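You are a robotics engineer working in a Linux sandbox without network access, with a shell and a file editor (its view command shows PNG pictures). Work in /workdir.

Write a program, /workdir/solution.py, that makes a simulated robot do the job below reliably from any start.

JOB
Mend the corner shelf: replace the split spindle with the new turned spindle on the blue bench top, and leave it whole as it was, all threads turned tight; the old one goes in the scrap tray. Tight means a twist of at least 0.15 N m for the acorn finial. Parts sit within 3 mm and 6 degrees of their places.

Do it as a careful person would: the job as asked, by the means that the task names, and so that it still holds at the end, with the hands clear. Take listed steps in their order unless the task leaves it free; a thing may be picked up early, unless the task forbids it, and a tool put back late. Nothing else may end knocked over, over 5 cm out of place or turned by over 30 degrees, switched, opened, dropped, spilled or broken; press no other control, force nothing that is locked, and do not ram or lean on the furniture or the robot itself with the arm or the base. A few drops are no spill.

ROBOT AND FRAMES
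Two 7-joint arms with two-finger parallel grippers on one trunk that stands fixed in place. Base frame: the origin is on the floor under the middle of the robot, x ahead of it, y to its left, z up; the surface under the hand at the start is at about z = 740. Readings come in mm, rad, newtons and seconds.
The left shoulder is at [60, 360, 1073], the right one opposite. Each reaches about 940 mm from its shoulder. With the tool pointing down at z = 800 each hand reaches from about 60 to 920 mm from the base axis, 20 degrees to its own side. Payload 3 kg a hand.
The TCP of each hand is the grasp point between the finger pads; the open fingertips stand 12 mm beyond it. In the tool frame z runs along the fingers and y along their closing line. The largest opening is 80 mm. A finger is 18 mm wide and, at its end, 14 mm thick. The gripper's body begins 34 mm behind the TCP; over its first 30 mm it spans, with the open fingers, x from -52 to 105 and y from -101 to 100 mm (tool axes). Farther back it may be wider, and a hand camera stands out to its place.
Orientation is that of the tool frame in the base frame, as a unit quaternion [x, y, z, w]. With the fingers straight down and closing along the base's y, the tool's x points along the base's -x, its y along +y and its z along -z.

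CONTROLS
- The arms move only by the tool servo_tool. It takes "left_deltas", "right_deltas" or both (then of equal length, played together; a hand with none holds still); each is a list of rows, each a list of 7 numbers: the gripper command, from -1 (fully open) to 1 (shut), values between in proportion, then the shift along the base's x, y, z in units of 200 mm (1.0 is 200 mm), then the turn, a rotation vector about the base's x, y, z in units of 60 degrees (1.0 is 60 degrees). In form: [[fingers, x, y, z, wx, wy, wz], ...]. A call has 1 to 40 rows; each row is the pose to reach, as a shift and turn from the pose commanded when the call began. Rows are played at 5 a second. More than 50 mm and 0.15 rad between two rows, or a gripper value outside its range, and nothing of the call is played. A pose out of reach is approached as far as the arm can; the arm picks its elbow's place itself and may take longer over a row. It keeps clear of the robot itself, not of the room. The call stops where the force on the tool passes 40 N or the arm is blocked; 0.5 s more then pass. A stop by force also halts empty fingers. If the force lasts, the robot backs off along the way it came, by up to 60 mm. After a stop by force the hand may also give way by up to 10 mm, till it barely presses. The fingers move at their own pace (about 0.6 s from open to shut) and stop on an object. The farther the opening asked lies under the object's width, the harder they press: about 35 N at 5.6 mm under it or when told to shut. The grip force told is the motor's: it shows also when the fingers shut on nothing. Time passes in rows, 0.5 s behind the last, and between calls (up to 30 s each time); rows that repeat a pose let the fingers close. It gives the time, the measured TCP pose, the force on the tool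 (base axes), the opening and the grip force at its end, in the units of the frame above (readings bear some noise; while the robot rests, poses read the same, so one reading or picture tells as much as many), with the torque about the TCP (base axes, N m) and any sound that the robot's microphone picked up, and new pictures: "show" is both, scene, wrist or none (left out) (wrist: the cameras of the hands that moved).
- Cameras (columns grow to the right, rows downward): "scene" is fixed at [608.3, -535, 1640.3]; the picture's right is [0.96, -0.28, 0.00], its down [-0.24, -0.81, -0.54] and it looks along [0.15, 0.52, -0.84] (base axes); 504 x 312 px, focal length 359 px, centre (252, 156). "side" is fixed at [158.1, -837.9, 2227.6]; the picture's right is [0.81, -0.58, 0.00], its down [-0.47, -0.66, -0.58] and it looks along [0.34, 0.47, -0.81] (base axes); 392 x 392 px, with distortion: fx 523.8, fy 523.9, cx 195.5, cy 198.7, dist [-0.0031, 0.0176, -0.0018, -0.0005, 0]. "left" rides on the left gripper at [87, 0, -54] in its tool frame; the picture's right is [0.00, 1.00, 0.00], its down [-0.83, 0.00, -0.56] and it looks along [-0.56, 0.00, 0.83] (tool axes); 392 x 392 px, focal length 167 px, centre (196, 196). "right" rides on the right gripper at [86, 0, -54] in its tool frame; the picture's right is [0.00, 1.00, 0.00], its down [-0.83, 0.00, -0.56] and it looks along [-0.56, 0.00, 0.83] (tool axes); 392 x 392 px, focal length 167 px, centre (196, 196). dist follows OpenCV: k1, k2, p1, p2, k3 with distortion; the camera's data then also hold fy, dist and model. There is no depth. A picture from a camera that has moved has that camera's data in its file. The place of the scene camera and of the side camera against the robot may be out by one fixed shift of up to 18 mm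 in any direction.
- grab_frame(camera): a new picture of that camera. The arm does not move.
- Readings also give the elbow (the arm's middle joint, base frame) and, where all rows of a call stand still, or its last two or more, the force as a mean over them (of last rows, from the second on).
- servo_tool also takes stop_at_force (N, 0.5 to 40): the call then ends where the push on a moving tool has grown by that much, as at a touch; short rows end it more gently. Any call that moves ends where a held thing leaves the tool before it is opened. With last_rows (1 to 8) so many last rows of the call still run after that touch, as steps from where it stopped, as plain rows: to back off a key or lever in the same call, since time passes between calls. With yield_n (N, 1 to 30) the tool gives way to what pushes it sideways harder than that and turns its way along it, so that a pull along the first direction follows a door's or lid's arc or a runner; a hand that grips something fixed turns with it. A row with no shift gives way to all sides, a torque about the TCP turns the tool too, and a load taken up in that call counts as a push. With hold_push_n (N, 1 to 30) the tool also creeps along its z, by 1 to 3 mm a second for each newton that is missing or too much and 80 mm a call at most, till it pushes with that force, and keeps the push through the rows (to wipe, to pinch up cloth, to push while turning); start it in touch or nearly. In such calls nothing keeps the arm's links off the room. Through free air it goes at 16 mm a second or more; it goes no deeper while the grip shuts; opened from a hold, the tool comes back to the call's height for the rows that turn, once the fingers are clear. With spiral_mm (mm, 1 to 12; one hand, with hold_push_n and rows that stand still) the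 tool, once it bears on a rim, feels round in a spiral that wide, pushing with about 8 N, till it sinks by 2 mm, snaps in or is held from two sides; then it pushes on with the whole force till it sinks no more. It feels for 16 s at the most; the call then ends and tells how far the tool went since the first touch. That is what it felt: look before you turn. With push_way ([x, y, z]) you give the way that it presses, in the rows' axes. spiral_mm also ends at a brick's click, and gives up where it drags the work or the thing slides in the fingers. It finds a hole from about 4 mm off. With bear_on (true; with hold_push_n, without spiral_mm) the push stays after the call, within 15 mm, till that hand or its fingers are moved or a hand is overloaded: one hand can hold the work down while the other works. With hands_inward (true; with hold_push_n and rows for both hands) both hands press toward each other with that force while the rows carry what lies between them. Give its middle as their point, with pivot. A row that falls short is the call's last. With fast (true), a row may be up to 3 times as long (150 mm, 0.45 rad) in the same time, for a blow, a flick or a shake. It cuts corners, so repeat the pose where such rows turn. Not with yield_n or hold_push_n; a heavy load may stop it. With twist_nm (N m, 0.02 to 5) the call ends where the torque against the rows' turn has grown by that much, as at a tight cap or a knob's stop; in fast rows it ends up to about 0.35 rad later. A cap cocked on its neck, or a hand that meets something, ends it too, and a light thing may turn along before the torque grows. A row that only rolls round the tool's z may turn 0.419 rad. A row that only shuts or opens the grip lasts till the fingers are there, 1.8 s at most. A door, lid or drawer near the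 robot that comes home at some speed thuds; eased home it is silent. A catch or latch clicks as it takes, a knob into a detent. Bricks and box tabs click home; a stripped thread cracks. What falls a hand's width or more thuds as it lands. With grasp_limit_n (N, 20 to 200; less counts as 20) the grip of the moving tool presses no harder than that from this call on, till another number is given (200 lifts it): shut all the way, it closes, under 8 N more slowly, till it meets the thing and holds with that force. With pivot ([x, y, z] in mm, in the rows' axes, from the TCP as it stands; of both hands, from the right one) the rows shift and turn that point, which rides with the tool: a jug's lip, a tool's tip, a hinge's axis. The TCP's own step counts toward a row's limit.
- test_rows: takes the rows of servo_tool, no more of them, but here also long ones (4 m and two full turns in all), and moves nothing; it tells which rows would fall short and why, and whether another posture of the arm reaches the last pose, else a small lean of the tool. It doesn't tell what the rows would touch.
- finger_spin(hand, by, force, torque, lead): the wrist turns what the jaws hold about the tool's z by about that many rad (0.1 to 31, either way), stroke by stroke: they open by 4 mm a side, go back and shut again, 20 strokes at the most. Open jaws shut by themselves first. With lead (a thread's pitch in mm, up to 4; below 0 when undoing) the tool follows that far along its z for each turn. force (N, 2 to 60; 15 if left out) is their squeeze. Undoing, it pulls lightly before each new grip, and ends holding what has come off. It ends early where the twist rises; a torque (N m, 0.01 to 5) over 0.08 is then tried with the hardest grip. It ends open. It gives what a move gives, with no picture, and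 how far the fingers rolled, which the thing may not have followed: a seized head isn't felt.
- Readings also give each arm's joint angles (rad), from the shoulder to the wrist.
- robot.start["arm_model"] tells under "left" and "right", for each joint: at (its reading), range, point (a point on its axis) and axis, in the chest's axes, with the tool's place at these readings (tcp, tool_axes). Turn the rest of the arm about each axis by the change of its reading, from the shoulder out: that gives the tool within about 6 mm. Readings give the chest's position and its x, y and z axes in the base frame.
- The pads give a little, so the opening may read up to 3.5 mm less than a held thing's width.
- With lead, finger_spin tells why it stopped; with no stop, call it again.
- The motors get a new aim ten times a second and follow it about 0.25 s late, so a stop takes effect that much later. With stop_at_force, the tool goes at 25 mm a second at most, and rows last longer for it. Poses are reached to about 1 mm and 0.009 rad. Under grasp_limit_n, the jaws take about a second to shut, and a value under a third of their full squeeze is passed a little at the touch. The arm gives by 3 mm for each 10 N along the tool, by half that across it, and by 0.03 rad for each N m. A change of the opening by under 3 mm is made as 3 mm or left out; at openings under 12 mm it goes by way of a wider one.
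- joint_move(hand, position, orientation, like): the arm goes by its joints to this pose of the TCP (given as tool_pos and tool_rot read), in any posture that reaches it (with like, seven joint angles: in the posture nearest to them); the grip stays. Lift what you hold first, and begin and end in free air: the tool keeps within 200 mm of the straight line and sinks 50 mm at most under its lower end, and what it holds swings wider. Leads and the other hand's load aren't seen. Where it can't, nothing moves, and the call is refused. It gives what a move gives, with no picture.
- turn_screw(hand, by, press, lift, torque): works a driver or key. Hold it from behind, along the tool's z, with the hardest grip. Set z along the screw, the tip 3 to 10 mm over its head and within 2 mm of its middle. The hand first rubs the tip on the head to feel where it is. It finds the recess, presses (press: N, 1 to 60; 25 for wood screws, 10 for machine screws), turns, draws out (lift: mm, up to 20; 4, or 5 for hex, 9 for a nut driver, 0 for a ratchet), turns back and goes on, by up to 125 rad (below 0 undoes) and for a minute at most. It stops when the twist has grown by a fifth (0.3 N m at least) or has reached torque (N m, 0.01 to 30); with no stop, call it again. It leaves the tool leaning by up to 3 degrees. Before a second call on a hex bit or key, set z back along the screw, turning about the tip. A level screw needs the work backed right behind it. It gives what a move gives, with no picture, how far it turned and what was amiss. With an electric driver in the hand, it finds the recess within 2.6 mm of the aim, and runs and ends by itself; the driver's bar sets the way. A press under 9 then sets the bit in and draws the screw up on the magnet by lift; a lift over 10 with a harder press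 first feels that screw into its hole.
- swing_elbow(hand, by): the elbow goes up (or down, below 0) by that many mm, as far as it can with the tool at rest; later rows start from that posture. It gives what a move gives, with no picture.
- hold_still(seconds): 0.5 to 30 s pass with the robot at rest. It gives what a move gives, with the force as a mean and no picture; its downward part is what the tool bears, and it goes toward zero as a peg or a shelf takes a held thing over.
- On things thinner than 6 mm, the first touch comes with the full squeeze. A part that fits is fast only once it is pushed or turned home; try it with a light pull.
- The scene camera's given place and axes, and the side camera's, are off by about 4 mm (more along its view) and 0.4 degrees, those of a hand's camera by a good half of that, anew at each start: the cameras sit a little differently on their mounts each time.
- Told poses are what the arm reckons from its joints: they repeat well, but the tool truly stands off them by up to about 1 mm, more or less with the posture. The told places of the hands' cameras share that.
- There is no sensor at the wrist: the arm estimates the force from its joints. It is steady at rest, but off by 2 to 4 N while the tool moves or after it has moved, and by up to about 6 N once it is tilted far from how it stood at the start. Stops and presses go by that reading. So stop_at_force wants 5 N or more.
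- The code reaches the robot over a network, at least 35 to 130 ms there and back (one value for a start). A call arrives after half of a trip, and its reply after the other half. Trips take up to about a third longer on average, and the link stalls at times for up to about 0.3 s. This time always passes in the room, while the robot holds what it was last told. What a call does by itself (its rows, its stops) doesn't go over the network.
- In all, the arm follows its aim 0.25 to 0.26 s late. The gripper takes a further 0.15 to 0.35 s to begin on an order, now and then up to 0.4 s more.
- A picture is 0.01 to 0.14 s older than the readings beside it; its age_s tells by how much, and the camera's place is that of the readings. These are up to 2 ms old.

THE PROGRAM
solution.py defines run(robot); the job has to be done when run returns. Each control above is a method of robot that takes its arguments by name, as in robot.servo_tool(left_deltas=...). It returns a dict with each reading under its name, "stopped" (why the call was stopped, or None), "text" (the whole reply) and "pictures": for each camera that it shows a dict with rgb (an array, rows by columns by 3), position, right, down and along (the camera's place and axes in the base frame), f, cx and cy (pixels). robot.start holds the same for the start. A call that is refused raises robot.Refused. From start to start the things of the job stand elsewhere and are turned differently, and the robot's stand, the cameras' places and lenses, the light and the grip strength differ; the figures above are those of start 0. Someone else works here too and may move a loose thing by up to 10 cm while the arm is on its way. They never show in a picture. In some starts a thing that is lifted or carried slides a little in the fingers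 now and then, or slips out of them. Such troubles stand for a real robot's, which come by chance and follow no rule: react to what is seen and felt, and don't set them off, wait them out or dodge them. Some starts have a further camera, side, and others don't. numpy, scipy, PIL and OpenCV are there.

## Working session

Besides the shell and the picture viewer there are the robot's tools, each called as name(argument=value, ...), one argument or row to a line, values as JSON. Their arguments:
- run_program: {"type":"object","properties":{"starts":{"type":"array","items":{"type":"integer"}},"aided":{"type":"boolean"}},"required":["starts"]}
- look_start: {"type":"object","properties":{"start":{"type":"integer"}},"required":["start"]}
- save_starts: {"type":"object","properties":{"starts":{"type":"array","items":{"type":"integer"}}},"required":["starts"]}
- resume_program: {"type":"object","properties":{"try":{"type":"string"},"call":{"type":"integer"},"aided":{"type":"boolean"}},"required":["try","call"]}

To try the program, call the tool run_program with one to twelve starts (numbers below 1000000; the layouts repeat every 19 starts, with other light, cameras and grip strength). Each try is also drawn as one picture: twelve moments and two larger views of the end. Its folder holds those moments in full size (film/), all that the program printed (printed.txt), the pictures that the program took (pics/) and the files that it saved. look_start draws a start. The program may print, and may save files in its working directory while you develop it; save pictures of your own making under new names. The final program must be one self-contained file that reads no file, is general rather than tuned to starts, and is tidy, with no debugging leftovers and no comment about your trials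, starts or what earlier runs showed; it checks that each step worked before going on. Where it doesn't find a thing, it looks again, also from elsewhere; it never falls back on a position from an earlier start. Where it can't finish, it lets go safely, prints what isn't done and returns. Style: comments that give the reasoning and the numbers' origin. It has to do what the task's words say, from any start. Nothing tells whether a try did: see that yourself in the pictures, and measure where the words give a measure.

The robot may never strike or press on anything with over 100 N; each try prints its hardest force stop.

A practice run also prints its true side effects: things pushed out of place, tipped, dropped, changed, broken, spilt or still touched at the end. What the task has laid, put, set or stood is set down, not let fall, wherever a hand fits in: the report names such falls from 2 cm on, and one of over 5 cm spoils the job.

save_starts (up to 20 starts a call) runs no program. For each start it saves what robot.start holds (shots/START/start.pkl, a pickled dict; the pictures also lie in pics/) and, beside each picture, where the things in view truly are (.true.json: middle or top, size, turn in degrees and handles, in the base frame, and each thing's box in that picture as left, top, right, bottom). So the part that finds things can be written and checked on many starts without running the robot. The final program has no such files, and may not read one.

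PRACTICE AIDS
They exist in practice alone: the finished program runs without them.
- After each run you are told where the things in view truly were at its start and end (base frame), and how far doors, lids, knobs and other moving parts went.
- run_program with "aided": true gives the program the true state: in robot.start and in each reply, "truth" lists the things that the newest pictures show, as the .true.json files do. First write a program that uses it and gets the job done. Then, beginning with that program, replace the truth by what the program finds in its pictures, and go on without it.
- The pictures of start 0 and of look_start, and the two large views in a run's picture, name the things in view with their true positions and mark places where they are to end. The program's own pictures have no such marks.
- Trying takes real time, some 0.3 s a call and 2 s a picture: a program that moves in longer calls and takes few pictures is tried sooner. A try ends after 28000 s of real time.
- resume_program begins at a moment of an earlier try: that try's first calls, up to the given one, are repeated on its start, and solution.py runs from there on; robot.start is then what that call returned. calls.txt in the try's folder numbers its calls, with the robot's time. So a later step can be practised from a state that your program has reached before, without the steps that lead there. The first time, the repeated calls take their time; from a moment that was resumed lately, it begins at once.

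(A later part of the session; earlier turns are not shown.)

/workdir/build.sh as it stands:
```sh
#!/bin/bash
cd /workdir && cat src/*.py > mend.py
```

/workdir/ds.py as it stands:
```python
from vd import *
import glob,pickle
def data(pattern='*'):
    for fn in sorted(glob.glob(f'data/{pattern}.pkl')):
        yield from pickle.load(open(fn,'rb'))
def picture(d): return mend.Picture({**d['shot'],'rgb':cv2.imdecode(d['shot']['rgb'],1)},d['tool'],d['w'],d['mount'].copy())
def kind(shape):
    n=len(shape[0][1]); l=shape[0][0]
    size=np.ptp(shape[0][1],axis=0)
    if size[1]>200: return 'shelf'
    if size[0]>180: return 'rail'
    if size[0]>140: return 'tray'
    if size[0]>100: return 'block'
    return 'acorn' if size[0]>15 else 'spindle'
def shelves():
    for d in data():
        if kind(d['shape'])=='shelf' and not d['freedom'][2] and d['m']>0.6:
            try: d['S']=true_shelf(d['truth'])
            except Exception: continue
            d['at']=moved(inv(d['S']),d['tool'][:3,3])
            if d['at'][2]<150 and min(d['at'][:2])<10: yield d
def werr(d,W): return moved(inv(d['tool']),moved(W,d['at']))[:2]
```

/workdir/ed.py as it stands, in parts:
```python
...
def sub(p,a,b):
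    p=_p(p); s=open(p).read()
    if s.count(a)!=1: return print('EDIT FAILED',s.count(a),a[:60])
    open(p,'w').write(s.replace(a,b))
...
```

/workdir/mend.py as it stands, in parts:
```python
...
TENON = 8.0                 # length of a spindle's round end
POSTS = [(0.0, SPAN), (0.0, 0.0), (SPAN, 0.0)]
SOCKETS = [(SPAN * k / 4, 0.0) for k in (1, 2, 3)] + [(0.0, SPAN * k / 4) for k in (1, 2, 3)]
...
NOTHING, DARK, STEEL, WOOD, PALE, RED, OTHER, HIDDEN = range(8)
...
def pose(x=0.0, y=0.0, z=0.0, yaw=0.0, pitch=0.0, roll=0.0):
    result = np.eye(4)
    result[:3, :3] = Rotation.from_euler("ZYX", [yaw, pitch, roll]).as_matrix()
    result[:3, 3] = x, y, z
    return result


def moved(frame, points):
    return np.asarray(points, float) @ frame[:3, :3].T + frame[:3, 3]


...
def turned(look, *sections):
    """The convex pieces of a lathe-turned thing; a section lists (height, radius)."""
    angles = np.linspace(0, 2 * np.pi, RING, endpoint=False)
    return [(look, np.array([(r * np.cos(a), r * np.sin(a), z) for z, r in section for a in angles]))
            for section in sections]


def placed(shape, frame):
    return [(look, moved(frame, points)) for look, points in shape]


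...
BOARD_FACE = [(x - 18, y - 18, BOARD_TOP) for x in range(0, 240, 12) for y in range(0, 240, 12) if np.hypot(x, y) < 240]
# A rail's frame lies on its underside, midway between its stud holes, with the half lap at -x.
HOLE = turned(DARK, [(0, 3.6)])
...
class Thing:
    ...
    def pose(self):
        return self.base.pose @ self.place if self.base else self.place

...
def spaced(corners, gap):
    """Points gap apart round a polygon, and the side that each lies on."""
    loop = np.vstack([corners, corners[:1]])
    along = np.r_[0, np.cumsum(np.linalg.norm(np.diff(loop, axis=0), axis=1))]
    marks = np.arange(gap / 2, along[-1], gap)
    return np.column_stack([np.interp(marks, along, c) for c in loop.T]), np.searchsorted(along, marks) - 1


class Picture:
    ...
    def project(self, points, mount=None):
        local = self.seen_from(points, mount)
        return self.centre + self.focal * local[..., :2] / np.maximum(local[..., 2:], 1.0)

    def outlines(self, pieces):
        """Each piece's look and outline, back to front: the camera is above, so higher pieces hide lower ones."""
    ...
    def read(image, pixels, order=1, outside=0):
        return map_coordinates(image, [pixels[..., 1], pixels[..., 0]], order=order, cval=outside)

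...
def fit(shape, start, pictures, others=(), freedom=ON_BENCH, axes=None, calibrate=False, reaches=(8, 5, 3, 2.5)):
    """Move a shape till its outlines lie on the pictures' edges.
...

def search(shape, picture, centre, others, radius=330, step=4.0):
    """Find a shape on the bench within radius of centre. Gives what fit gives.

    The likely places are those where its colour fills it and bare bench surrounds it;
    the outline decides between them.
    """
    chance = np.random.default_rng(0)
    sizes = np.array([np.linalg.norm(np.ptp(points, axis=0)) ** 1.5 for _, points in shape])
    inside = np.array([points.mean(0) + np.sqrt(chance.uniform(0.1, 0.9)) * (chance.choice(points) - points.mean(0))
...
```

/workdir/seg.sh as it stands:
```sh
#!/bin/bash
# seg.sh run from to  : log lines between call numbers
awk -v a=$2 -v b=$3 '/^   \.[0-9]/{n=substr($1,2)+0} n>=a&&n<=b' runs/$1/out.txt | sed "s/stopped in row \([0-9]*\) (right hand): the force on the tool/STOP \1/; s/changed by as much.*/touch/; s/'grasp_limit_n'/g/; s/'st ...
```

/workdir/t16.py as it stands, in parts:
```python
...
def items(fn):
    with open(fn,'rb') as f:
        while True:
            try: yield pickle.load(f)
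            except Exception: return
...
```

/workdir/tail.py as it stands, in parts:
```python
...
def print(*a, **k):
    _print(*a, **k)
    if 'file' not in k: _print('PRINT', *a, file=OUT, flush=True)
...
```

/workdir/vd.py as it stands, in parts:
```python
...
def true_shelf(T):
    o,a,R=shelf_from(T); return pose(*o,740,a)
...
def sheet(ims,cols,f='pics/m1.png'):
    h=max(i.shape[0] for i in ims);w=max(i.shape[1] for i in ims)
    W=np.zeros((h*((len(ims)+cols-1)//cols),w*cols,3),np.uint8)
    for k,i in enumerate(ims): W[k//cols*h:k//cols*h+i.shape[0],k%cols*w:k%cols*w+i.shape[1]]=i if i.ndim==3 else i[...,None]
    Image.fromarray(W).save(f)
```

```bash
cd /workdir && cat > t18.py <<'E'
from ds import *
ims=[]
for d in shelves():
    if not (23<d['w']<26 or 13<d['w']<16): continue
    C=POSTS if d['w']>20 else SOCKETS
    k=np.argmin(np.linalg.norm(np.array(C)-d['at'][:2],axis=1))
    if np.linalg.norm(C[k]-d['at'][:2])>10: continue
    p=picture(d); z=105 if d['w']>20 else 20
    c=p.project(moved(d['S'],(*C[k],z))).round().astype(int); r=16;s=7
    im=cv2.resize(p.rgb[c[1]-r:c[1]+r,c[0]-r:c[0]+r].astype(np.uint8),None,fx=s,fy=s,interpolation=cv2.INTER_CUBIC)
    for zz,rr in ([(105,3),(98,3)] if z>20 else [(20,4.2)]):
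        o=moved(d['W']@pose(*C[k]),turned(0,[(zz,rr)])[0][1])
        for q in ((p.project(o)-c+r+.5)*s).round().astype(int): cv2.circle(im,tuple(q),1,(0,255,0),-1)
    cv2.putText(im,f"{d['run']}:{d['n']}",(2,12),0,.4,(255,255,255))
    ims.append(im)
print(len(ims)); sheet(ims[:56],8)
E
python t18.py
```

```text
43
```

View /workdir/pics/m1.png

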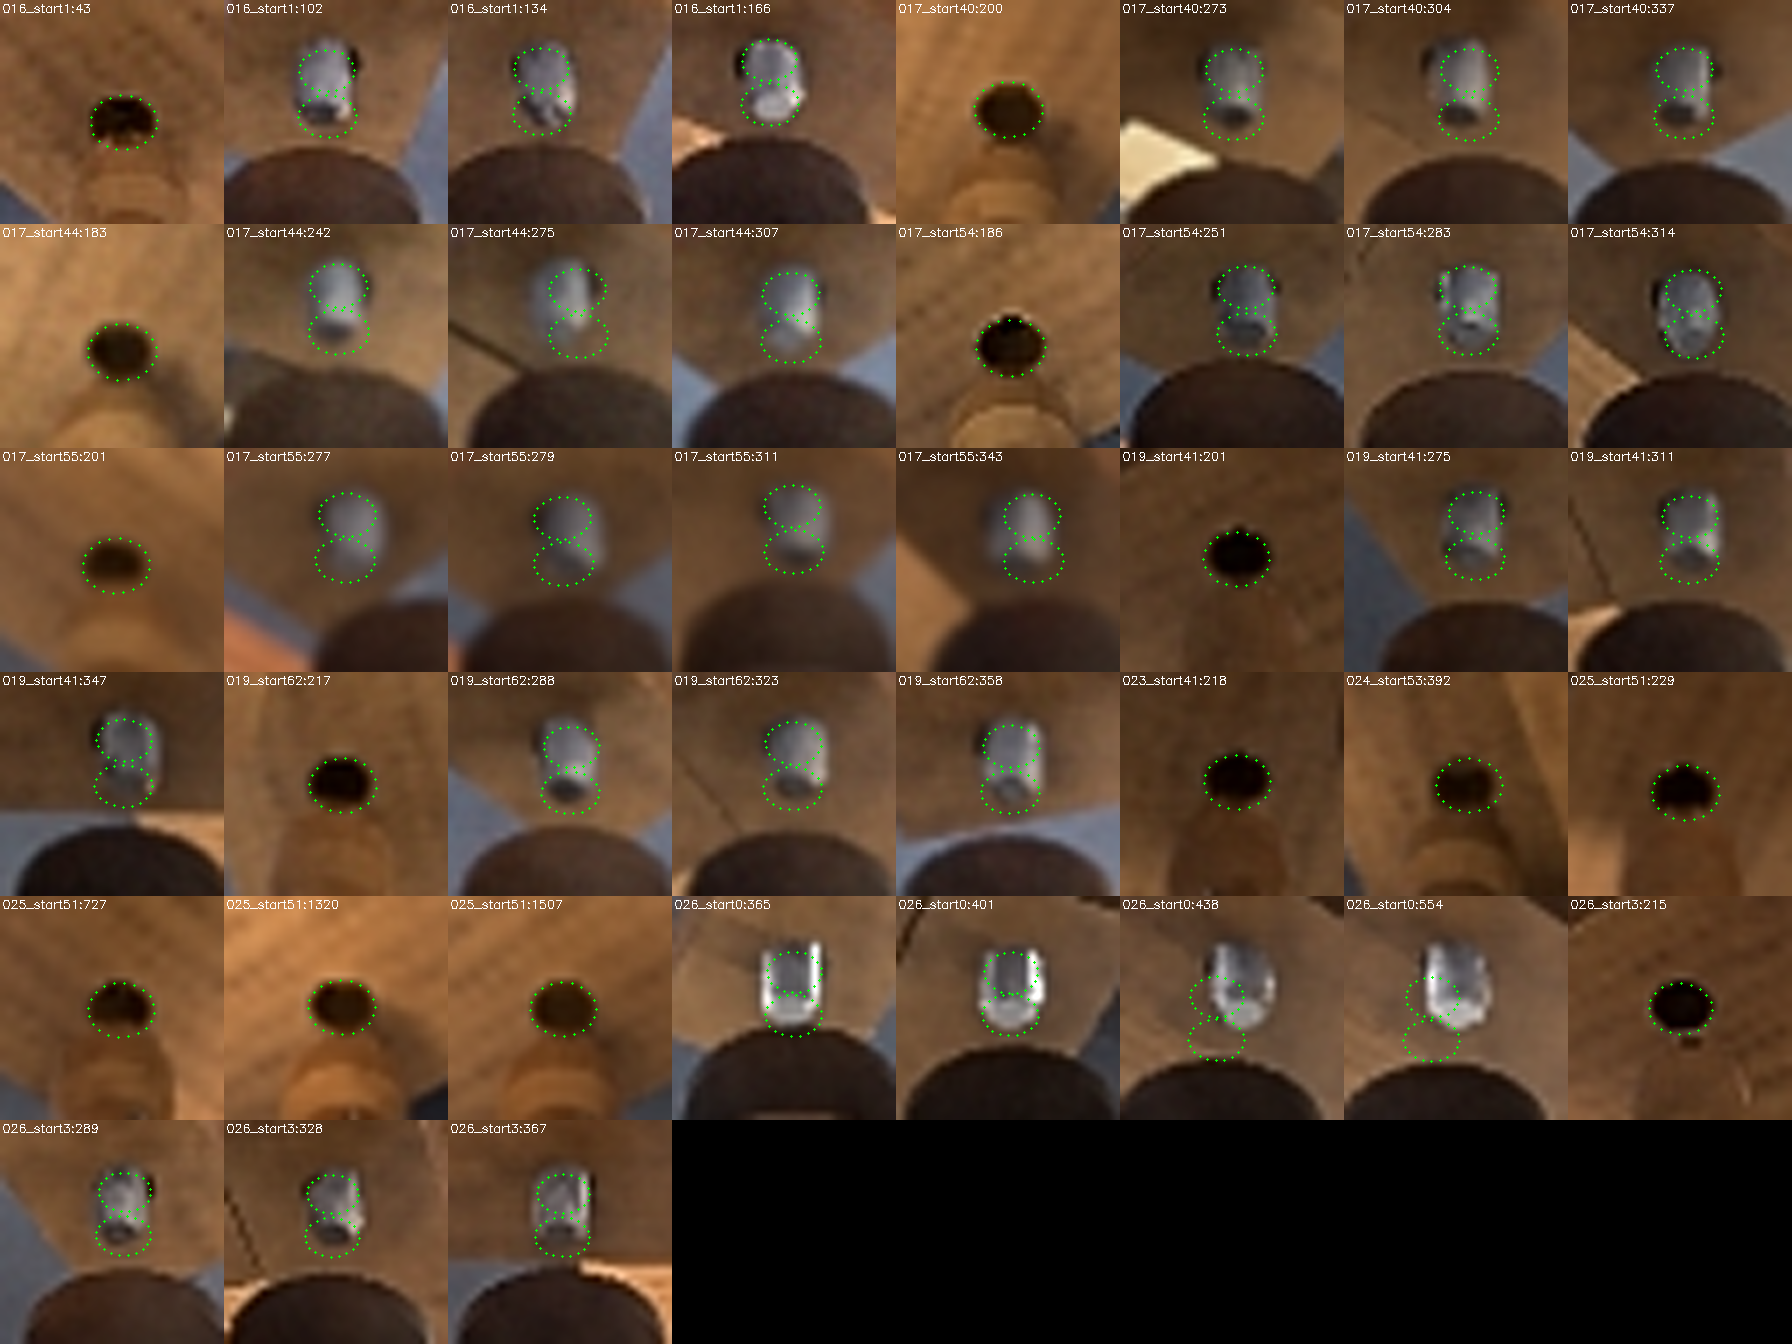

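```bash
cd /workdir && cat ed.py && python - <<'E'
from ed import *
sub('a','''# A rail's frame lies''','''# What a finial and a spindle are aimed at, in the frames of their seats.
STUD = turned(STEEL, [(0, 3), (6, 3), (7, 2)])
SOCKET = turned(DARK, [(TENON, 4.2)])
# A rail's frame lies''')
sub('b','''def search(shape,''','''def pinpoint(piece, picture):
    """The level shift that sets a stud on a grey spot in the wood, or a socket on a dark one; none if no spot shows.

    The shelf's outline alone can be 4 mm out, where a side in deep shadow is lost against the bench.
    """
    for look, outline in picture.outlines([piece]):
        image = picture.warmth if look == STEEL else 0.3 * picture.light
        shifts = np.mgrid[-7:7:0.2, -7:7:0.2, 0:1].reshape(3, -1).T
        rim = spaced(outline, 1)[0]
        core, inner, outer = (picture.read(image, picture.project(rim + grown * (rim - rim.mean(0)) + shifts[:, None]))
                              for grown in (-0.7, -0.25, 0.35))
        best = np.argmax((2 * outer - inner - core).mean(1))
        if np.percentile(outer[best], 25) - core[best].mean() > 0.06:
            return pose(*shifts[best])
    return pose()


def search(shape,''')
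E
./build.sh; cat > t18.py <<'E'
from ds import *
ims=[]
for d in data():
    if not (kind(d['shape'])=='shelf' and not d['freedom'][2] and d['m']>0.6): continue
    try: d['S']=true_shelf(d['truth'])
    except Exception: continue
    d['at']=moved(inv(d['S']),d['tool'][:3,3])
    if not (23<d['w']<26 or 13<d['w']<16): continue
    C=POSTS if d['w']>20 else SOCKETS
    k=np.argmin(np.linalg.norm(np.array(C)-d['at'][:2],axis=1))
    if np.linalg.norm(C[k]-d['at'][:2])>10: continue
    p=picture(d); z=98 if d['w']>20 else 12
    mark=placed(STUD if z>20 else SOCKET,pose(*C[k],z))
    sh=pinpoint(placed(mark,d['W'])[0],p); W=sh@d['W']
    alt=[(pinpoint(placed(mark,pose(x,y)@W)[0],p)@pose(x,y))[:2,3] for x in (-4,4) for y in (-4,4)]
    print(d['run'],d['n'],round(d['at'][2]),z,sh[:2,3],werr(d,d['W']),werr(d,W),np.abs(alt).max().round(1))
    c=p.project(moved(d['S'],(*C[k],z+7))).round().astype(int); r=12;s=7
    im=cv2.resize(p.rgb[c[1]-r:c[1]+r,c[0]-r:c[0]+r].astype(np.uint8),None,fx=s,fy=s,interpolation=cv2.INTER_CUBIC)
    for _,o in p.outlines(placed(mark,W)):
        for q in ((p.project(spaced(o,1)[0])-c+r+.5)*s).round().astype(int): cv2.circle(im,tuple(q),1,(0,255,0),-1)
    cv2.putText(im,f"{d['run']}:{d['n']}",(2,12),0,.4,(255,255,255))
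    ims.append(im)
print(len(ims)); sheet(ims[-72:],12)
E
python t18.py
```

```text
def _p(p): return '/workdir/src/'+{'a':'a_models','b':'b_vision','c':'c_hand','d':'d_job'}[p]+'.py' if len(p)==1 else p
def sub(p,a,b):
    p=_p(p); s=open(p).read()
    if s.count(a)!=1: return print('EDIT FAILED',s.count(a),a[:60])
    open(p,'w').write(s.replace(a,b))
def span(p,a,z,b):
    p=_p(p); s=open(p).read()
    if s.count(a)!=1 or z and z not in s[s.index(a):]: open('/tmp/failed_edit.txt','w').write(b); return print('EDIT FAILED',s.count(a),a[:60])
    i=s.index(a); j=s.index(z,i) if z else len(s); open(p,'w').write(s[:i]+b+s[j:])
016_start1 41 173 12 [0.2 0.2] [-0.9  1.5] [-1.16  1.38] 0.0
016_start1 43 83 12 [ 0.  -0.6] [-1.    1.31] [-0.43  1.11] 0.0
016_start1 102 138 98 [1.  1.4] [-0.06 -1.47] [ 1.58 -2.  ] 0.0
016_start1 132 166 98 [ 0.6 -0.2] [ 0.43 -2.2 ] [ 0.78 -1.68] 0.2
016_start1 134 138 98 [1.2 0.2] [ 0.6  -2.16] [ 1.67 -1.58] 0.0
016_start1 164 166 98 [ 0.2 -1.2] [ 1.84 -1.84] [ 0.98 -0.98] 0.0
016_start1 166 139 98 [0.6 0. ] [ 1.79 -1.58] [ 2.13 -1.09] 0.0
017_start40 198 173 12 [ 0.6 -0.2] [0.2  0.27] [-0.22 -0.2 ] 0.0
017_start40 200 85 12 [0.8 0.4] [ 0.79 -0.09] [-0.1  -0.14] 0.0
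017_start40 273 139 98 [1.4 1. ] [0.03 0.05] [ 1.75 -0.01] 0.2
017_start40 302 167 98 [-0.2  1.2] [-0.49  0.76] [ 0.28 -0.19] 0.0
017_start40 304 138 98 [1.2 2.4] [-0.26  0.84] [2.33 0.12] 0.2
017_start40 335 167 98 [0.  0.8] [-0.49  0.23] [ 0.18 -0.21] 0.0
017_start40 337 139 98 [0.6 1.4] [-0.26 -0.17] [ 1.24 -0.44] 0.0
017_start44 181 174 12 [ 0.4 -0.2] [-0.38  0.22] [-0.62 -0.15] 0.0
017_start44 183 84 12 [ 0.2 -0.2] [-1.42  0.41] [-1.49  0.13] 0.0
017_start44 242 139 98 [1. 1.] [0.93 0.11] [ 2.29 -0.28] 0.0
017_start44 273 168 98 [-0.6  1.4] [0.28 1.86] [0.83 0.44] 0.0
017_start44 275 140 98 [0.  2.6] [0.02 1.81] [ 1.84 -0.04] 0.2
017_start44 305 167 98 [0.  0.8] [-0.34  0.93] [0.29 0.43] 0.0
017_start44 307 139 98 [0.6 1. ] [-0.08  0.3 ] [1.07 0.15] 0.2
017_start54 184 173 12 [ 0.2 -0.2] [-0.85  0.83] [-1.12  0.75] 0.0
017_start54 186 83 12 [-0.2  0. ] [-0.83  0.15] [-0.66  0.05] 0.0
017_start54 251 139 98 [0.2 0. ] [0.73 1.1 ] [0.88 1.23] 0.0
017_start54 281 167 98 [0. 0.] [0.33 1.01] [0.33 1.01] 0.0
017_start54 283 139 98 [0.4 0.2] [0.66 1.11] [1.1 1.2] 0.2
017_start54 312 168 98 [-0.2  0. ] [0.63 1.44] [0.52 1.28] 0.2
017_start54 314 139 98 [-0.4  0.4] [0.53 1.17] [0.64 0.61] 0.0
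017_start55 199 172 12 [0.4 0. ] [ 0.49 -0.54] [ 0.18 -0.8 ] 0.0
017_start55 201 84 12 [ 0.  -0.4] [ 0.   -0.23] [ 0.26 -0.54] 0.0
017_start55 277 139 98 [ 1.4 -0.2] [0.28 0.51] [1.17 1.61] 0.2
017_start55 279 139 98 [ 1.2 -0.2] [0.25 0.2 ] [0.97 1.18] 0.2
017_start55 309 168 98 [-0.2 -0.8] [0.89 0.43] [0.28 0.98] 0.0
017_start55 311 138 98 [1. 0.] [1.21 0.34] [2.04 0.91] 0.0
017_start55 341 166 98 [-1.2  0.6] [0.27 2.18] [-0.01  0.87] 0.0
017_start55 343 138 98 [-0.4  1.8] [0.24 2.14] [1.42 0.72] 0.0
019_start41 199 174 12 [1.  0.2] [-0.04  0.32] [0.85 0.8 ] 0.0
019_start41 201 86 12 [0.6 0. ] [0.34 0.45] [0.8  0.84] 0.0
019_start41 275 139 98 [0.6 1. ] [0.56 1.47] [1.7  1.23] 0.2
019_start41 309 168 98 [0.8 0.2] [-0.31  0.78] [0.27 1.36] 0.0
019_start41 311 140 98 [1.2 1. ] [0.47 0.89] [1.95 1.39] 0.0
019_start41 345 167 98 [1.2 0.2] [-0.02  0.36] [0.49 1.47] 0.0
019_start41 347 139 98 [1.2 1.6] [-0.    0.49] [1.86 1.22] 0.2
019_start62 215 173 12 [-0.4 -0.2] [0.55 0.05] [0.3  0.42] 0.0
019_start62 217 85 12 [0.6 0.2] [0.18 0.68] [0.6 0.2] 0.0
019_start62 288 140 98 [1.4 1.2] [-0.61  0.97] [1.2  0.65] 0.0
019_start62 321 167 98 [0.6 0.4] [-0.72  0.41] [-0.01  0.55] 0.0
019_start62 323 140 98 [1.6 0.8] [-0.31  0.2 ] [1.39 0.74] 0.2
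019_start62 356 167 98 [0.8 0.4] [-0.53  0.  ] [0.24 0.46] 0.0
019_start62 358 139 98 [1.2 1.4] [-0.47  0.08] [1.35 0.35] 0.2
023_start41 216 174 12 [ 0.2 -0.4] [0.91 0.01] [1.11 0.41] 0.0
023_start41 218 84 12 [0.4 0. ] [0.56 0.65] [0.96 0.65] 0.0
024_start53 390 174 12 [0.2 0.4] [1.07 0.05] [0.64 0.15] 0.0
024_start53 392 85 12 [ 0.8 -0.2] [0.61 1.18] [0.26 0.44] 0.0
025_start51 227 173 12 [-0.6  0.2] [-0.29  0.48] [-0.9   0.29] 0.0
025_start51 229 84 12 [0.4 0.2] [-0.4   0.34] [-0.    0.13] 0.0
025_start51 725 173 12 [-0.2  0.4] [-0.46  0.51] [-0.9   0.56] 0.0
025_start51 727 84 12 [ 0.2 -0.4] [-0.19  0.57] [0.26 0.51] 0.0
025_start51 1318 173 12 [ 0.6 -0.2] [0.45 0.93] [0.04 0.45] 0.0
025_start51 1320 84 12 [-0.2  0. ] [0.32 0.23] [0.49 0.33] 0.0
025_start51 1505 173 12 [ 0.2 -0.2] [0.49 0.52] [0.42 0.25] 0.0
025_start51 1507 85 12 [0.  0.2] [0.34 0.19] [0.24 0.37] 0.0
026_start0 365 139 98 [0.6 0.6] [-0.56  0.38] [0.26 0.15] 0.2
026_start0 399 167 98 [ 0.8 -0.2] [-0.03  0.22] [0.58 0.77] 0.0
026_start0 401 142 98 [0.8 0.2] [-0.24  0.14] [0.56 0.35] 0.0
026_start0 436 167 98 [3.8 0.6] [-1.94 -2.15] [1.24 0.03] 0.2
026_start0 438 140 98 [5.4 1.8] [-3.83 -2.39] [1.3  0.07] 0.0
026_start0 552 167 98 [4.  0.8] [-2.2  -2.39] [ 1.26 -0.22] 0.0
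026_start0 554 140 98 [5.4 1.6] [-4.05 -2.92] [ 0.96 -0.36] 0.0
026_start3 213 173 12 [0.4 0.4] [-0.44  0.31] [0.12 0.26] 0.0
026_start3 215 86 12 [0.4 0. ] [-0.15 -0.21] [0.16 0.05] 0.0
026_start3 289 139 98 [0.6 1.2] [-0.01  0.48] [1.27 0.09] 0.2
026_start3 326 166 98 [0.8 0.2] [ 0.34 -0.71] [ 0.93 -0.13] 0.0
026_start3 328 139 98 [1.4 1. ] [-0.07 -0.65] [1.51 0.02] 0.0
026_start3 365 166 98 [-0.2  0.2] [-0.54 -0.13] [-0.4  -0.38] 0.2
026_start3 367 138 98 [0.6 1.8] [-0.6  -0.14] [ 1.29 -0.04] 0.0
76
```

View /workdir/pics/m1.png

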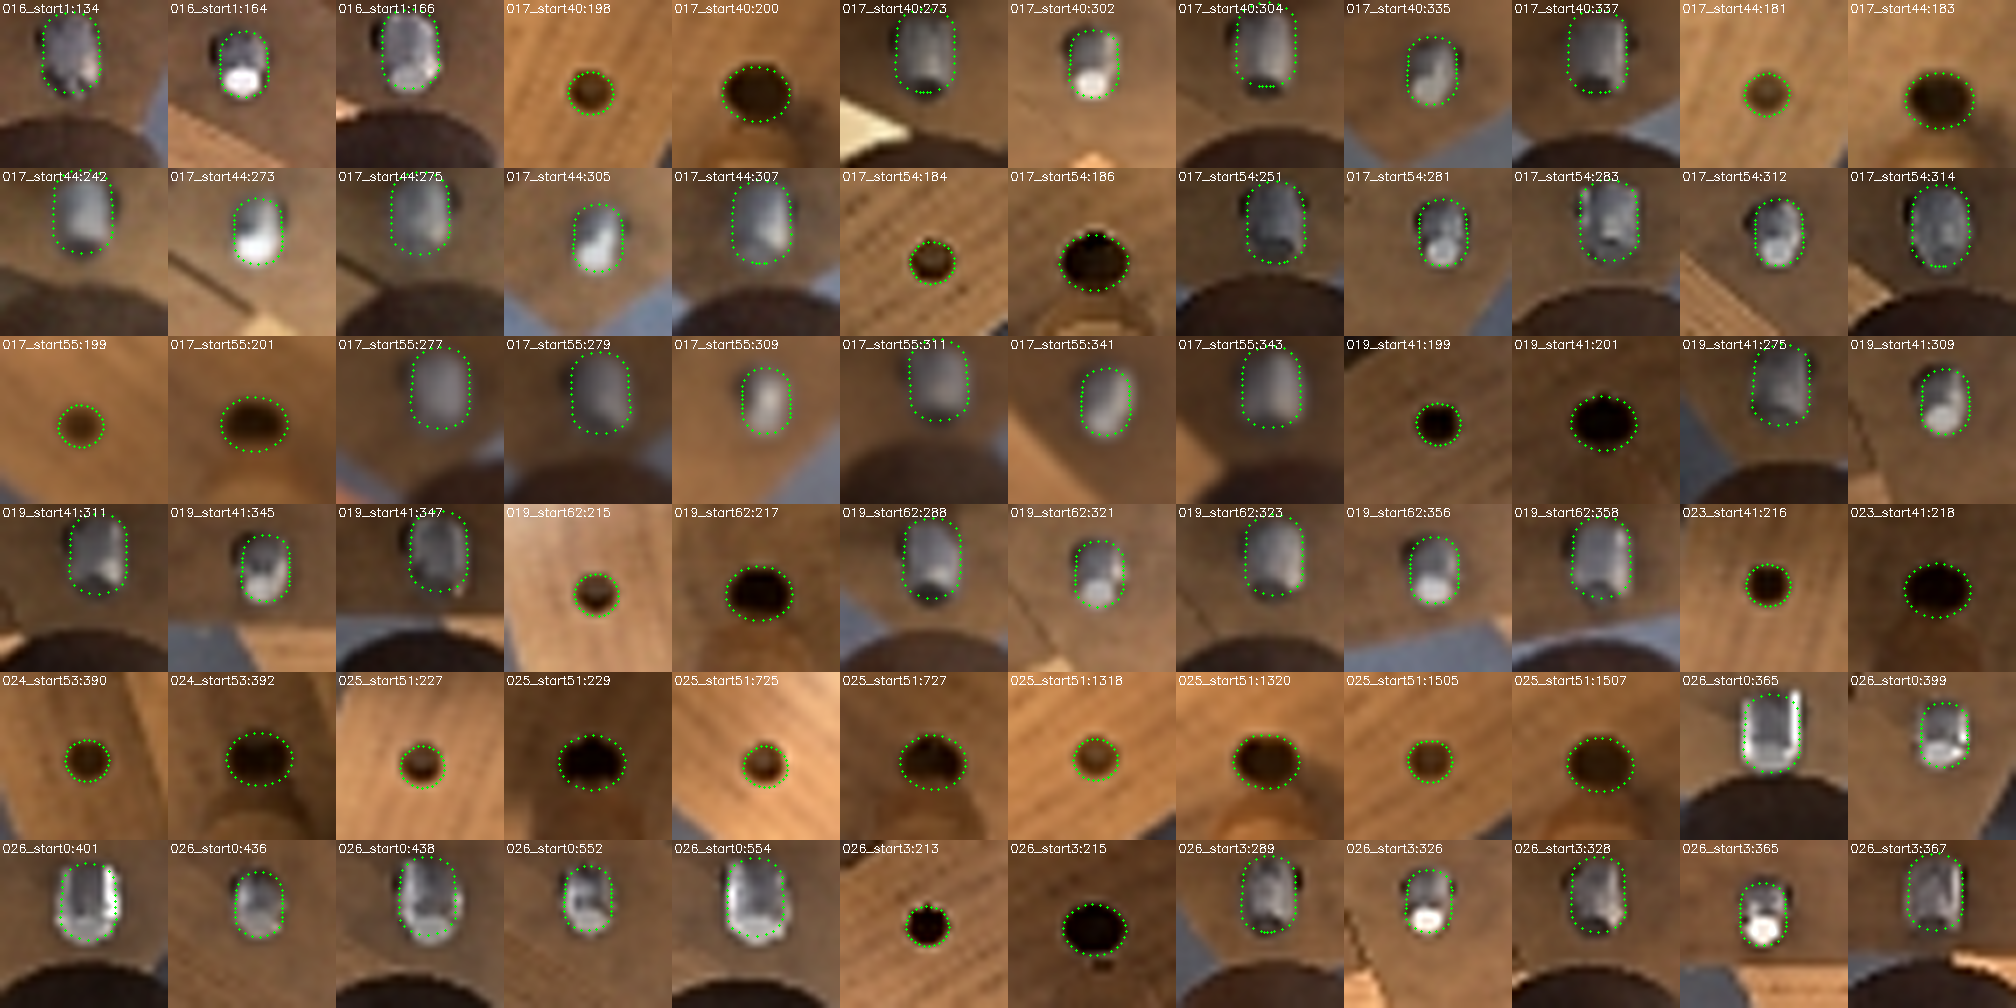

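```bash
cd /workdir && cat > t19.py <<'E'
import re,glob,collections,numpy as np
R=collections.defaultdict(list)
for fn in sorted(glob.glob('runs/0[12]*/out.txt')):
    run=fn.split('/')[1]
    if run<'019': continue
    B={}
    for l in open(fn):
        m=re.match(r"\s+fit@(\d+) held (\w+) ([\d.]+) \[(.*?)\] err (.*)",l)
        if m:
            k=(m[2],int(m[1])); 
            if k not in B or float(m[3])>B[k][0]: B[k]=(float(m[3]),run,int(m[1]),m[4],re.sub(r'\s+|array','',m[5]))
    for (k,n),v in B.items(): R[k].append(v)
for k,v in R.items():
    print(k,len(v),np.percentile([x[0] for x in v],[5,10,25,50]))
    for x in sorted(v)[:16]: print('   ',*x)
E
python t19.py
```

```text
acorn 157 [0.68 0.75 0.86 0.95]
    0.43 025_start51 361 13.98 -0.49  8.29 (([1.34,1.25,0.3]),'tilt',121.1,90)
    0.44 023_start41 381 -17.42   1.11  -9.75 (([1.13,-0.27,-1.74]),'tilt',90.2,90)
    0.49 025_start51 365 14.41 -0.7   8.37 (([0.82,0.25,1.11]),'tilt',95.7,65)
    0.6 024_start53 241 17.94 -0.16  1.21 (([1.33,-0.96,-0.81]),'tilt',89.9,91)
    0.65 024_start53 236 18.81 -3.17  1.2  (([-3.27,-1.84,-0.75]),'tilt',89.8,91)
    0.65 025_start51 453 16.04  0.44 11.15 (([-0.18,0.09,-0.77]),'tilt',90.8,90)
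    0.66 023_start41 113  3.99  0.08 21.04 (([0.35,0.05,-0.01]),'tilt',11.5,0)
    0.68 023_start41 72 16.73 -0.37  6.82 (([0.02,-0.79,-1.89]),'tilt',129.2,129)
    0.68 023_start41 77 17.64 -0.65  6.93 (([0.28,-0.6,-1.46]),'tilt',101.0,101)
    0.69 023_start41 426  4.04  0.3  22.63 (([-0.4,1.07,-1.19]),'tilt',0.7,11)
    0.7 025_start51 1216  3.32  1.13 19.63 (([-1.63,0.21,0.69]),'tilt',0.3,10)
    0.71 019_start41 64  0.68  1.18 21.46 (([0.2,-1.08,-1.07]),'tilt',0.4,0)
    0.71 026_start0 526  3.34  0.15 20.33 (([-0.35,1.14,0.06]),'tilt',11.5,0)
    0.72 019_start41 92  0.75  1.01 20.89 (([-0.56,-0.97,-0.7]),'tilt',0.9,0)
    0.72 026_start0 481  20.1   -0.69 -10.03 (([1.72,-0.59,2.33]),'tilt',122.2,88)
    0.75 022_start52 129  0.12 -0.19 19.43 (([-0.16,0.92,1.28]),'tilt',0.4,0)
rail 99 [0.748 0.81  0.86  0.94 ]
    0.0 024_start51 206 -101.86   -9.      1.52 (([-9.27,3.69,-5.13]),'tilt',89.8,90)
    0.05 026_start0 287 -2.24 -0.51 21.22 (([-96.75,-1.33,-4.32]),'tilt',0.1,0)
    0.24 026_start0 292 -8.39  1.14 19.17 (([-91.96,-9.1,0.3]),'tilt',13.0,2)
    0.72 026_start0 265 -5.35  0.33 15.62 (([0.23,0.08,1.14]),'tilt',0.7,0)
    0.73 019_start41 150 -6.6   0.52 14.31 (([0.61,-0.38,-0.41]),'tilt',0.1,0)
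    0.75 019_start62 152 -6.47  0.6  13.93 (([-0.32,-0.12,-0.61]),'tilt',1.0,0)
    0.75 025_start53 171 -6.58  0.77 17.44 (([-1.1,-0.31,-0.55]),'tilt',0.2,0)
    0.75 026_start0 161 -5.78 -0.59 16.64 (([0.77,0.6,-0.87]),'tilt',0.8,0)
    0.77 024_start53 156 -6.06  0.49 16.37 (([-0.16,-0.11,-0.78]),'tilt',0.4,0)
    0.81 024_start51 146 -6.15  0.24 17.16 (([-1.06,0.12,-0.68]),'tilt',0.3,0)
    0.81 025_start51 940 40.49  0.48 64.06 (([0.02,0.22,0.2]),'tilt',0.7,0)
    0.81 025_start51 977 -6.4  -0.49 16.3  (([-0.95,-0.44,-0.14]),'tilt',0.2,0)
    0.82 025_start51 602 39.6   0.66 66.   (([-0.76,0.1,0.66]),'tilt',0.5,0)
    0.83 025_start53 152 -6.81  0.32 14.74 (([-0.7,-0.55,0.29]),'tilt',0.2,0)
    0.83 026_start3 144 -7.05 -0.7  16.99 (([0.35,0.34,-0.38]),'tilt',0.3,0)
    0.84 019_start62 134 -5.47  0.24 14.5  (([-0.14,-0.41,-0.51]),'tilt',0.5,1)
spindle 89 [0.648 0.712 0.8   0.87 ]
    0.54 019_start41 201 -0.34  0.68 56.08 (([0.84,-0.08,-0.47]),'tilt',1.2,2)
    0.57 026_start3 215  0.74  0.4  56.76 (([0.12,0.76,-0.96]),'tilt',1.0,0)
    0.63 023_start41 442 -0.06  0.53 55.48 (([0.13,-0.83,-0.28]),'tilt',0.4,1)
    0.64 019_start41 171  1.79  0.37 56.33 (([1.52,-2.26,-0.45]),'tilt',2.1,1)
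    0.64 026_start0 241 -0.58 -0.12 67.97 (([0.43,0.58,0.03]),'tilt',0.3,1)
    0.66 019_start62 217 -1.15  0.69 56.25 (([0.58,-0.44,-0.66]),'tilt',0.2,2)
    0.66 024_start53 313 -0.88 -0.28 56.   (([-0.26,-0.78,-0.4]),'tilt',0.6,0)
    0.67 025_start51 641  0.19 -0.27 56.65 (([-0.16,-0.22,-0.55]),'tilt',0.3,179)
    0.68 026_start0 232  4.12  0.22 60.39 (([0.94,1.88,7.52]),'tilt',4.4,1)
    0.72 023_start41 136 -0.55  0.26 57.34 (([0.18,0.15,-0.54]),'tilt',0.2,0)
    0.72 025_start51 1407 -0.77  0.59 55.76 (([-0.05,-0.3,0.04]),'tilt',0.4,180)
    0.73 019_start62 215 -1.63  1.14 57.15 (([0.35,-0.72,-0.98]),'tilt',1.2,1)
    0.75 024_start53 392 -0.72  1.05 57.11 (([-0.47,0.28,-0.91]),'tilt',0.1,180)
    0.75 025_start53 192 -0.05  0.84 55.85 (([-1.02,-0.31,-1.15]),'tilt',0.1,0)
    0.75 026_start3 185 -1.07 -0.99 56.3  (([0.76,1.1,-0.4]),'tilt',0.6,0)
    0.76 023_start41 216 -1.1   0.52 56.81 (([1.08,-0.16,-1.12]),'tilt',0.5,1)
```

```bash
cd /workdir && ./seg.sh 026_start3 283 394 170 | grep -v "r 29 " | tail -75
```

```text
 .329 660s r 2 [591.8, 75.3, 878.9] q3 0.14 q7 -3.417 F [-0.2, 0.4, 0.1] w 24.6 30.6 
 .330 661s r 2 [592.1, 74.9, 878.5] q3 0.141 q7 -3.421 F [0.1, 0.5, -0.8] w 24.6 30.9 
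 .331 662s r 2 [592.7, 75.9, 877.3] q3 0.136 q7 -3.412 F [1.6, 0.5, 0.6] w 24.6 31.1 
 .332 662s r 1 [592.8, 76.0, 877.2] q3 0.148 q7 -3.466 F [1.4, 0.2, -1.4] w 24.6 31.1 
 .333 665s r 8 [592.7, 75.6, 862.6] q3 0.148 q7 -3.461 F [0.3, 1.5, 0.6] w 24.6 31.4 {saf: 6} STOP 8 touch
 .340 710s r 1 [593.1, 75.4, 857.2] q3 0.148 q7 -3.468 F [2.8, 1.8, -0.8] w 24.9 30.8 {g: 200} 
 .341 738s r 0 [593.1, 75.3, 856.5] q3 -0.11 q7 -0.805 F [0.6, 0.7, -0.8] w 39.4 0.0 {'by': 12, 'force': 15, 'torque': 0.2, 'lead': 1} fingers rolled: 5.672 | strokes: 4 
 .342 739s r 1 [593.1, 75.4, 856.5] q3 -0.11 q7 -0.805 F [-0.1, 0.3, -0.3] w 24.2 31.1 {g: 28} 
 .343 740s r 3 [593.2, 75.3, 856.5] q3 -0.133 q7 -0.677 F [1.2, -0.5, -1.5] w 24.2 31.0 
 .344 741s r 1 [593.2, 75.3, 856.5] q3 -0.134 q7 -0.668 F [1.1, 0.3, -2.1] w 47.1 0.0 {g: 200} 
 fit@345 acorn 0.84 [593.51 73.16 838.54 163.71] err (([-0.49, -0.84, 0.54]), 'tilt', 0.0, 0) 
 fit@345 acorn 0.85 [593.49 73.09 838.6 163.71] err (([-0.51, -0.91, 0.6 ]), 'tilt', 0.0, 0) 
STEP 14 call 345 real 839: fit the third finial
 .346 743s r 3 [593.4, 75.1, 900.1] q3 -0.136 q7 -0.66 F [1.2, 1.2, -1.1] w 47.1 0.0 
 .347 744s r 7 [701.0, -125.7, 899.6] q3 -0.241 q7 -0.799 F [0.3, 1.2, -0.4] w 47.1 0.0 
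 fit@348 acorn 1.0 [ 700.3 -125.13 740.07 52.24] err (([0.42, 0.83, 0.07]), 'tilt', 0.4, 0) 
 .349 746s r 5 [700.0, -125.0, 807.3] q3 -0.195 q7 -0.812 F [1.0, -0.1, -0.3] w 47.1 0.0 
 fit@350 acorn 1.0 [ 700.47 -125.13 740.07 55.73] err (([0.6 , 0.83, 0.07]), 'tilt', 0.4, 0) 
 .351 747s r 1 [700.0, -125.0, 807.5] q3 -0.195 q7 -0.812 F [1.0, -0.1, -0.4] w 47.1 0.0 {g: 200} 
 .352 751s r 10 [700.4, -126.0, 760.2] q3 -0.173 q7 -0.819 F [2.2, 1.7, -0.3] w 47.1 0.0 {saf: 6} 
 .353 752s r 2 [699.9, -124.8, 759.2] q3 -0.19 q7 -0.829 F [1.7, 0.3, 0.2] w 47.1 0.0 
 .354 752s r 2 [700.6, -125.2, 760.6] q3 -0.187 q7 -0.836 F [1.7, 0.9, -0.6] w 47.1 0.1 
 .355 754s r 2 [700.8, -125.4, 758.6] q3 -0.19 q7 -0.831 F [1.3, 2.8, -0.5] w 47.1 0.1 
 .356 755s r 1 [700.8, -125.4, 758.5] q3 -0.19 q7 -0.831 F [1.3, 2.8, -0.5] w 24.6 30.7 {g: 200} 
 .357 756s r 4 [700.7, -125.7, 770.4] q3 -0.194 q7 -0.827 F [1.1, 0.2, -1.7] w 24.6 30.9 
 inhand@358 acorn finial [ 0.1 -0.4 -0.6] tilt 0
 fit@358 held acorn 1.0 [-0.04 -0.34 18.02] err (([0.02, 0.19, 0.38]), 'tilt', 0.2, 0) 
 .359 758s r 4 [701.2, -125.3, 791.1] q3 -0.199 q7 -0.822 F [0.8, 1.3, -1.8] w 24.6 30.7 
 .360 759s r 6 [700.8, -125.4, 906.2] q3 -0.222 q7 -0.789 F [0.9, 1.1, -2.0] w 24.6 30.6 
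 .361 764s r 22 [701.2, -125.2, 905.9] q3 0.264 q7 -3.37 F [1.2, 0.9, -0.4] w 24.6 31.6 
 .362 766s r 7 [617.4, 88.3, 905.9] q3 0.358 q7 -3.339 F [0.7, 1.6, -1.0] w 24.6 30.8 
 .363 768s r 8 [385.2, 156.2, 905.9] q3 0.51 q7 -3.231 F [2.7, 2.0, 0.0] w 24.6 30.4 
 .364 770s r 2 [403.4, 130.2, 906.3] q3 0.511 q7 -3.286 F [1.0, 0.2, 0.4] w 24.6 31.5 
 inhand@365 acorn finial [-0. 0.6 -0.7] tilt 0
 fit@365 shelf 1.0 [593.85 73.4 740. 163.16] err [-0.13 -0.34 0.08] 
 fit@365 held acorn 1.0 [ 0.07 0.39 18.18] err (([-0.23, 0.08, 0.12]), 'tilt', 0.3, 0) 
 .366 771s r 3 [404.8, 130.5, 878.3] q3 0.459 q7 -3.276 F [1.6, 1.2, -0.8] w 24.6 31.1 
 inhand@367 acorn finial [-0.4 0.3 -0.7] tilt 0
 fit@367 shelf 0.98 [593.82 73.32 740. 163.15] err [-0.17 -0.41 0.07] 
 fit@367 held acorn 1.0 [ 0.16 0.67 18.33] err (([ 0.45, 0.35, -0.03]), 'tilt', 0.5, 0) 
 .368 772s r 1 [405.0, 130.8, 878.3] q3 0.497 q7 -3.461 F [1.9, 1.8, -0.3] w 24.6 30.7 
 .369 774s r 9 [405.3, 130.9, 864.1] q3 0.485 q7 -3.444 F [0.6, 0.1, 0.1] w 24.6 31.4 {saf: 6} STOP 9 touch
 .376 819s r 1 [405.2, 130.7, 858.8] q3 0.515 q7 -3.426 F [1.7, 0.7, -0.5] w 24.4 31.1 {g: 200} 
 .377 857s r 0 [405.6, 130.3, 856.7] q3 0.354 q7 -1.117 F [1.2, 1.3, -0.2] w 38.5 0.0 {'by': 12, 'force': 15, 'torque': 0.2, 'lead': 1} fingers rolled: 9.512 | strokes: 5
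 .378 858s r 1 [405.7, 130.3, 856.7] q3 0.353 q7 -1.117 F [1.4, 1.3, -0.2] w 24.2 31.2 {g: 28} 
 .379 860s r 3 [405.5, 130.3, 856.7] q3 0.33 q7 -0.991 F [0.6, 1.3, -1.1] w 24.2 31.0 
 .380 861s r 1 [405.5, 130.3, 856.7] q3 0.328 q7 -0.983 F [0.7, 1.6, -0.5] w 47.1 0.2 {g: 200} 
 fit@381 acorn 0.85 [406.1 130.1 838.23 163.15] err (([ 0.1 , -0.9 , 0.23]), 'tilt', 0.0, 0) 
 fit@381 acorn 0.86 [406.17 130. 838.3 163.15] err (([ 0.17, -1. , 0.3 ]), 'tilt', 0.0, 0) 
STEP 15 call 381 real 989: look the shelf over
 .382 862s r 3 [405.1, 130.1, 899.9] q3 0.36 q7 -1.009 F [2.0, 0.9, 0.3] w 47.1 0.1 
 .383 863s r 1 [405.2, 130.1, 899.9] q3 0.36 q7 -1.009 F [2.0, 1.0, 0.3] w 80.1 0.1 {g: 200} 
 .384 867s r 17 [497.2, 92.1, 909.6] q3 0.665 q7 -3.108 F [0.6, 2.0, -1.3] w 80.1 0.1 
 .386 870s r 11 [555.5, -17.9, 910.7] q3 0.435 q7 -2.087 F [1.6, 1.9, -0.8] w 80.1 0.0 
 .388 873s r 13 [491.0, 73.3, 899.2] q3 0.227 q7 -0.403 F [1.1, 1.9, -0.2] w 80.1 0.0 
 .390 877s r 13 [536.3, -12.1, 900.3] q3 -0.045 q7 0.911 F [1.0, 1.4, -0.6] w 80.1 0.0 
 fit@385 shelf 0.97 [594.26 73.13 740. 163.12] err [ 0.32 -0.08 0.23] [-2. 1.71 9.64 -0.65 1.55 2.97]
 fit@385 spindle 0.91 [547.01 87.44 752. 163.11] err (([0.01, 0.44, 0. ]), 'tilt', 0.0, 0) 
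 fit@385 spindle 0.8 [453.08 115.98 752. 163.1 ] err (([ 0.08, -0.02, 0. ]), 'tilt', 0.0, 0) 
 fit@385 spindle 0.76 [579.79 26.09 752. 163.13] err (([0.79, 0.09, 0. ]), 'tilt', 0.0, 0) 
 fit@385 spindle 0.8 [565.55 -21.29 752. 163.08] err (([ 0.55, -0.29, 0. ]), 'tilt', 0.0, 0) 
 fit@385 spindle 0.78 [551.75 -68.5 752. 163.13] err (([0.75, 0.5 , 0. ]), 'tilt', 0.0, 0) 
 fit@385 spindle 0.89 [500.22 101.81 752. 163.15] err (([ 0.22, -0.19, 0. ]), 'tilt', 0.0, 0) 
 fit@385 rail 0.85 [500.42 101.69 820. 162.94] err (([0.5 , 0.27, 0. ]), 'tilt', 0.0, 0) 
 fit@385 rail 0.68 [ 565.8 -21.11 820. -106.75] err (([ 0.22, -0.02, 0. ]), 'tilt', 0.0, 0) 
 fit@385 acorn 1.0 [ 537.03 -115.46 838. 163.11] err (([ 1.03, -0.46, -0. ]), 'tilt', 0.0, 0) 
 fit@385 acorn 0.95 [594.17 73.28 838. 163.19] err (([ 0.17, 0.28, -0. ]), 'tilt', 0.0, 0) 
 fit@385 acorn 0.92 [405.8 130.21 838. 163.07] err (([-0.2 , -0.79, -0. ]), 'tilt', 0.0, 0) 
STEP 16 call 391 real 1002: leave the shelf where it stood
STEP 17 call 391 real 1002: put down what the hand holds
STEP 18 call 391 real 1002: clear the hand away
 .392 882s r 13 [540.0, -360.9, 1139.8] q3 -0.346 q7 0.068 F [1.3, 1.8, -0.5] w 80.1 0.1 
 .393 884s r 0 [540.1, -360.0, 1140.1] q3 0.194 q7 -0.038 F [2.8, -0.7, -0.9] w 80.1 0.2 {'position': [540, np.float64(-360.0), 1140], 'orientation': [0, 1, 0, 0], 'like'
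 .394 885s r 0 [369.9, -360.9, 1200.2] q3 0.002 q7 0.0 F [1.8, 2.6, 0.6] w 80.1 0.0 {'position': [370, np.float64(-360.0), 1200], 'orientation': [0, 1, 0, 0], 'like': [0,
PRINT The shelf is mended.
```

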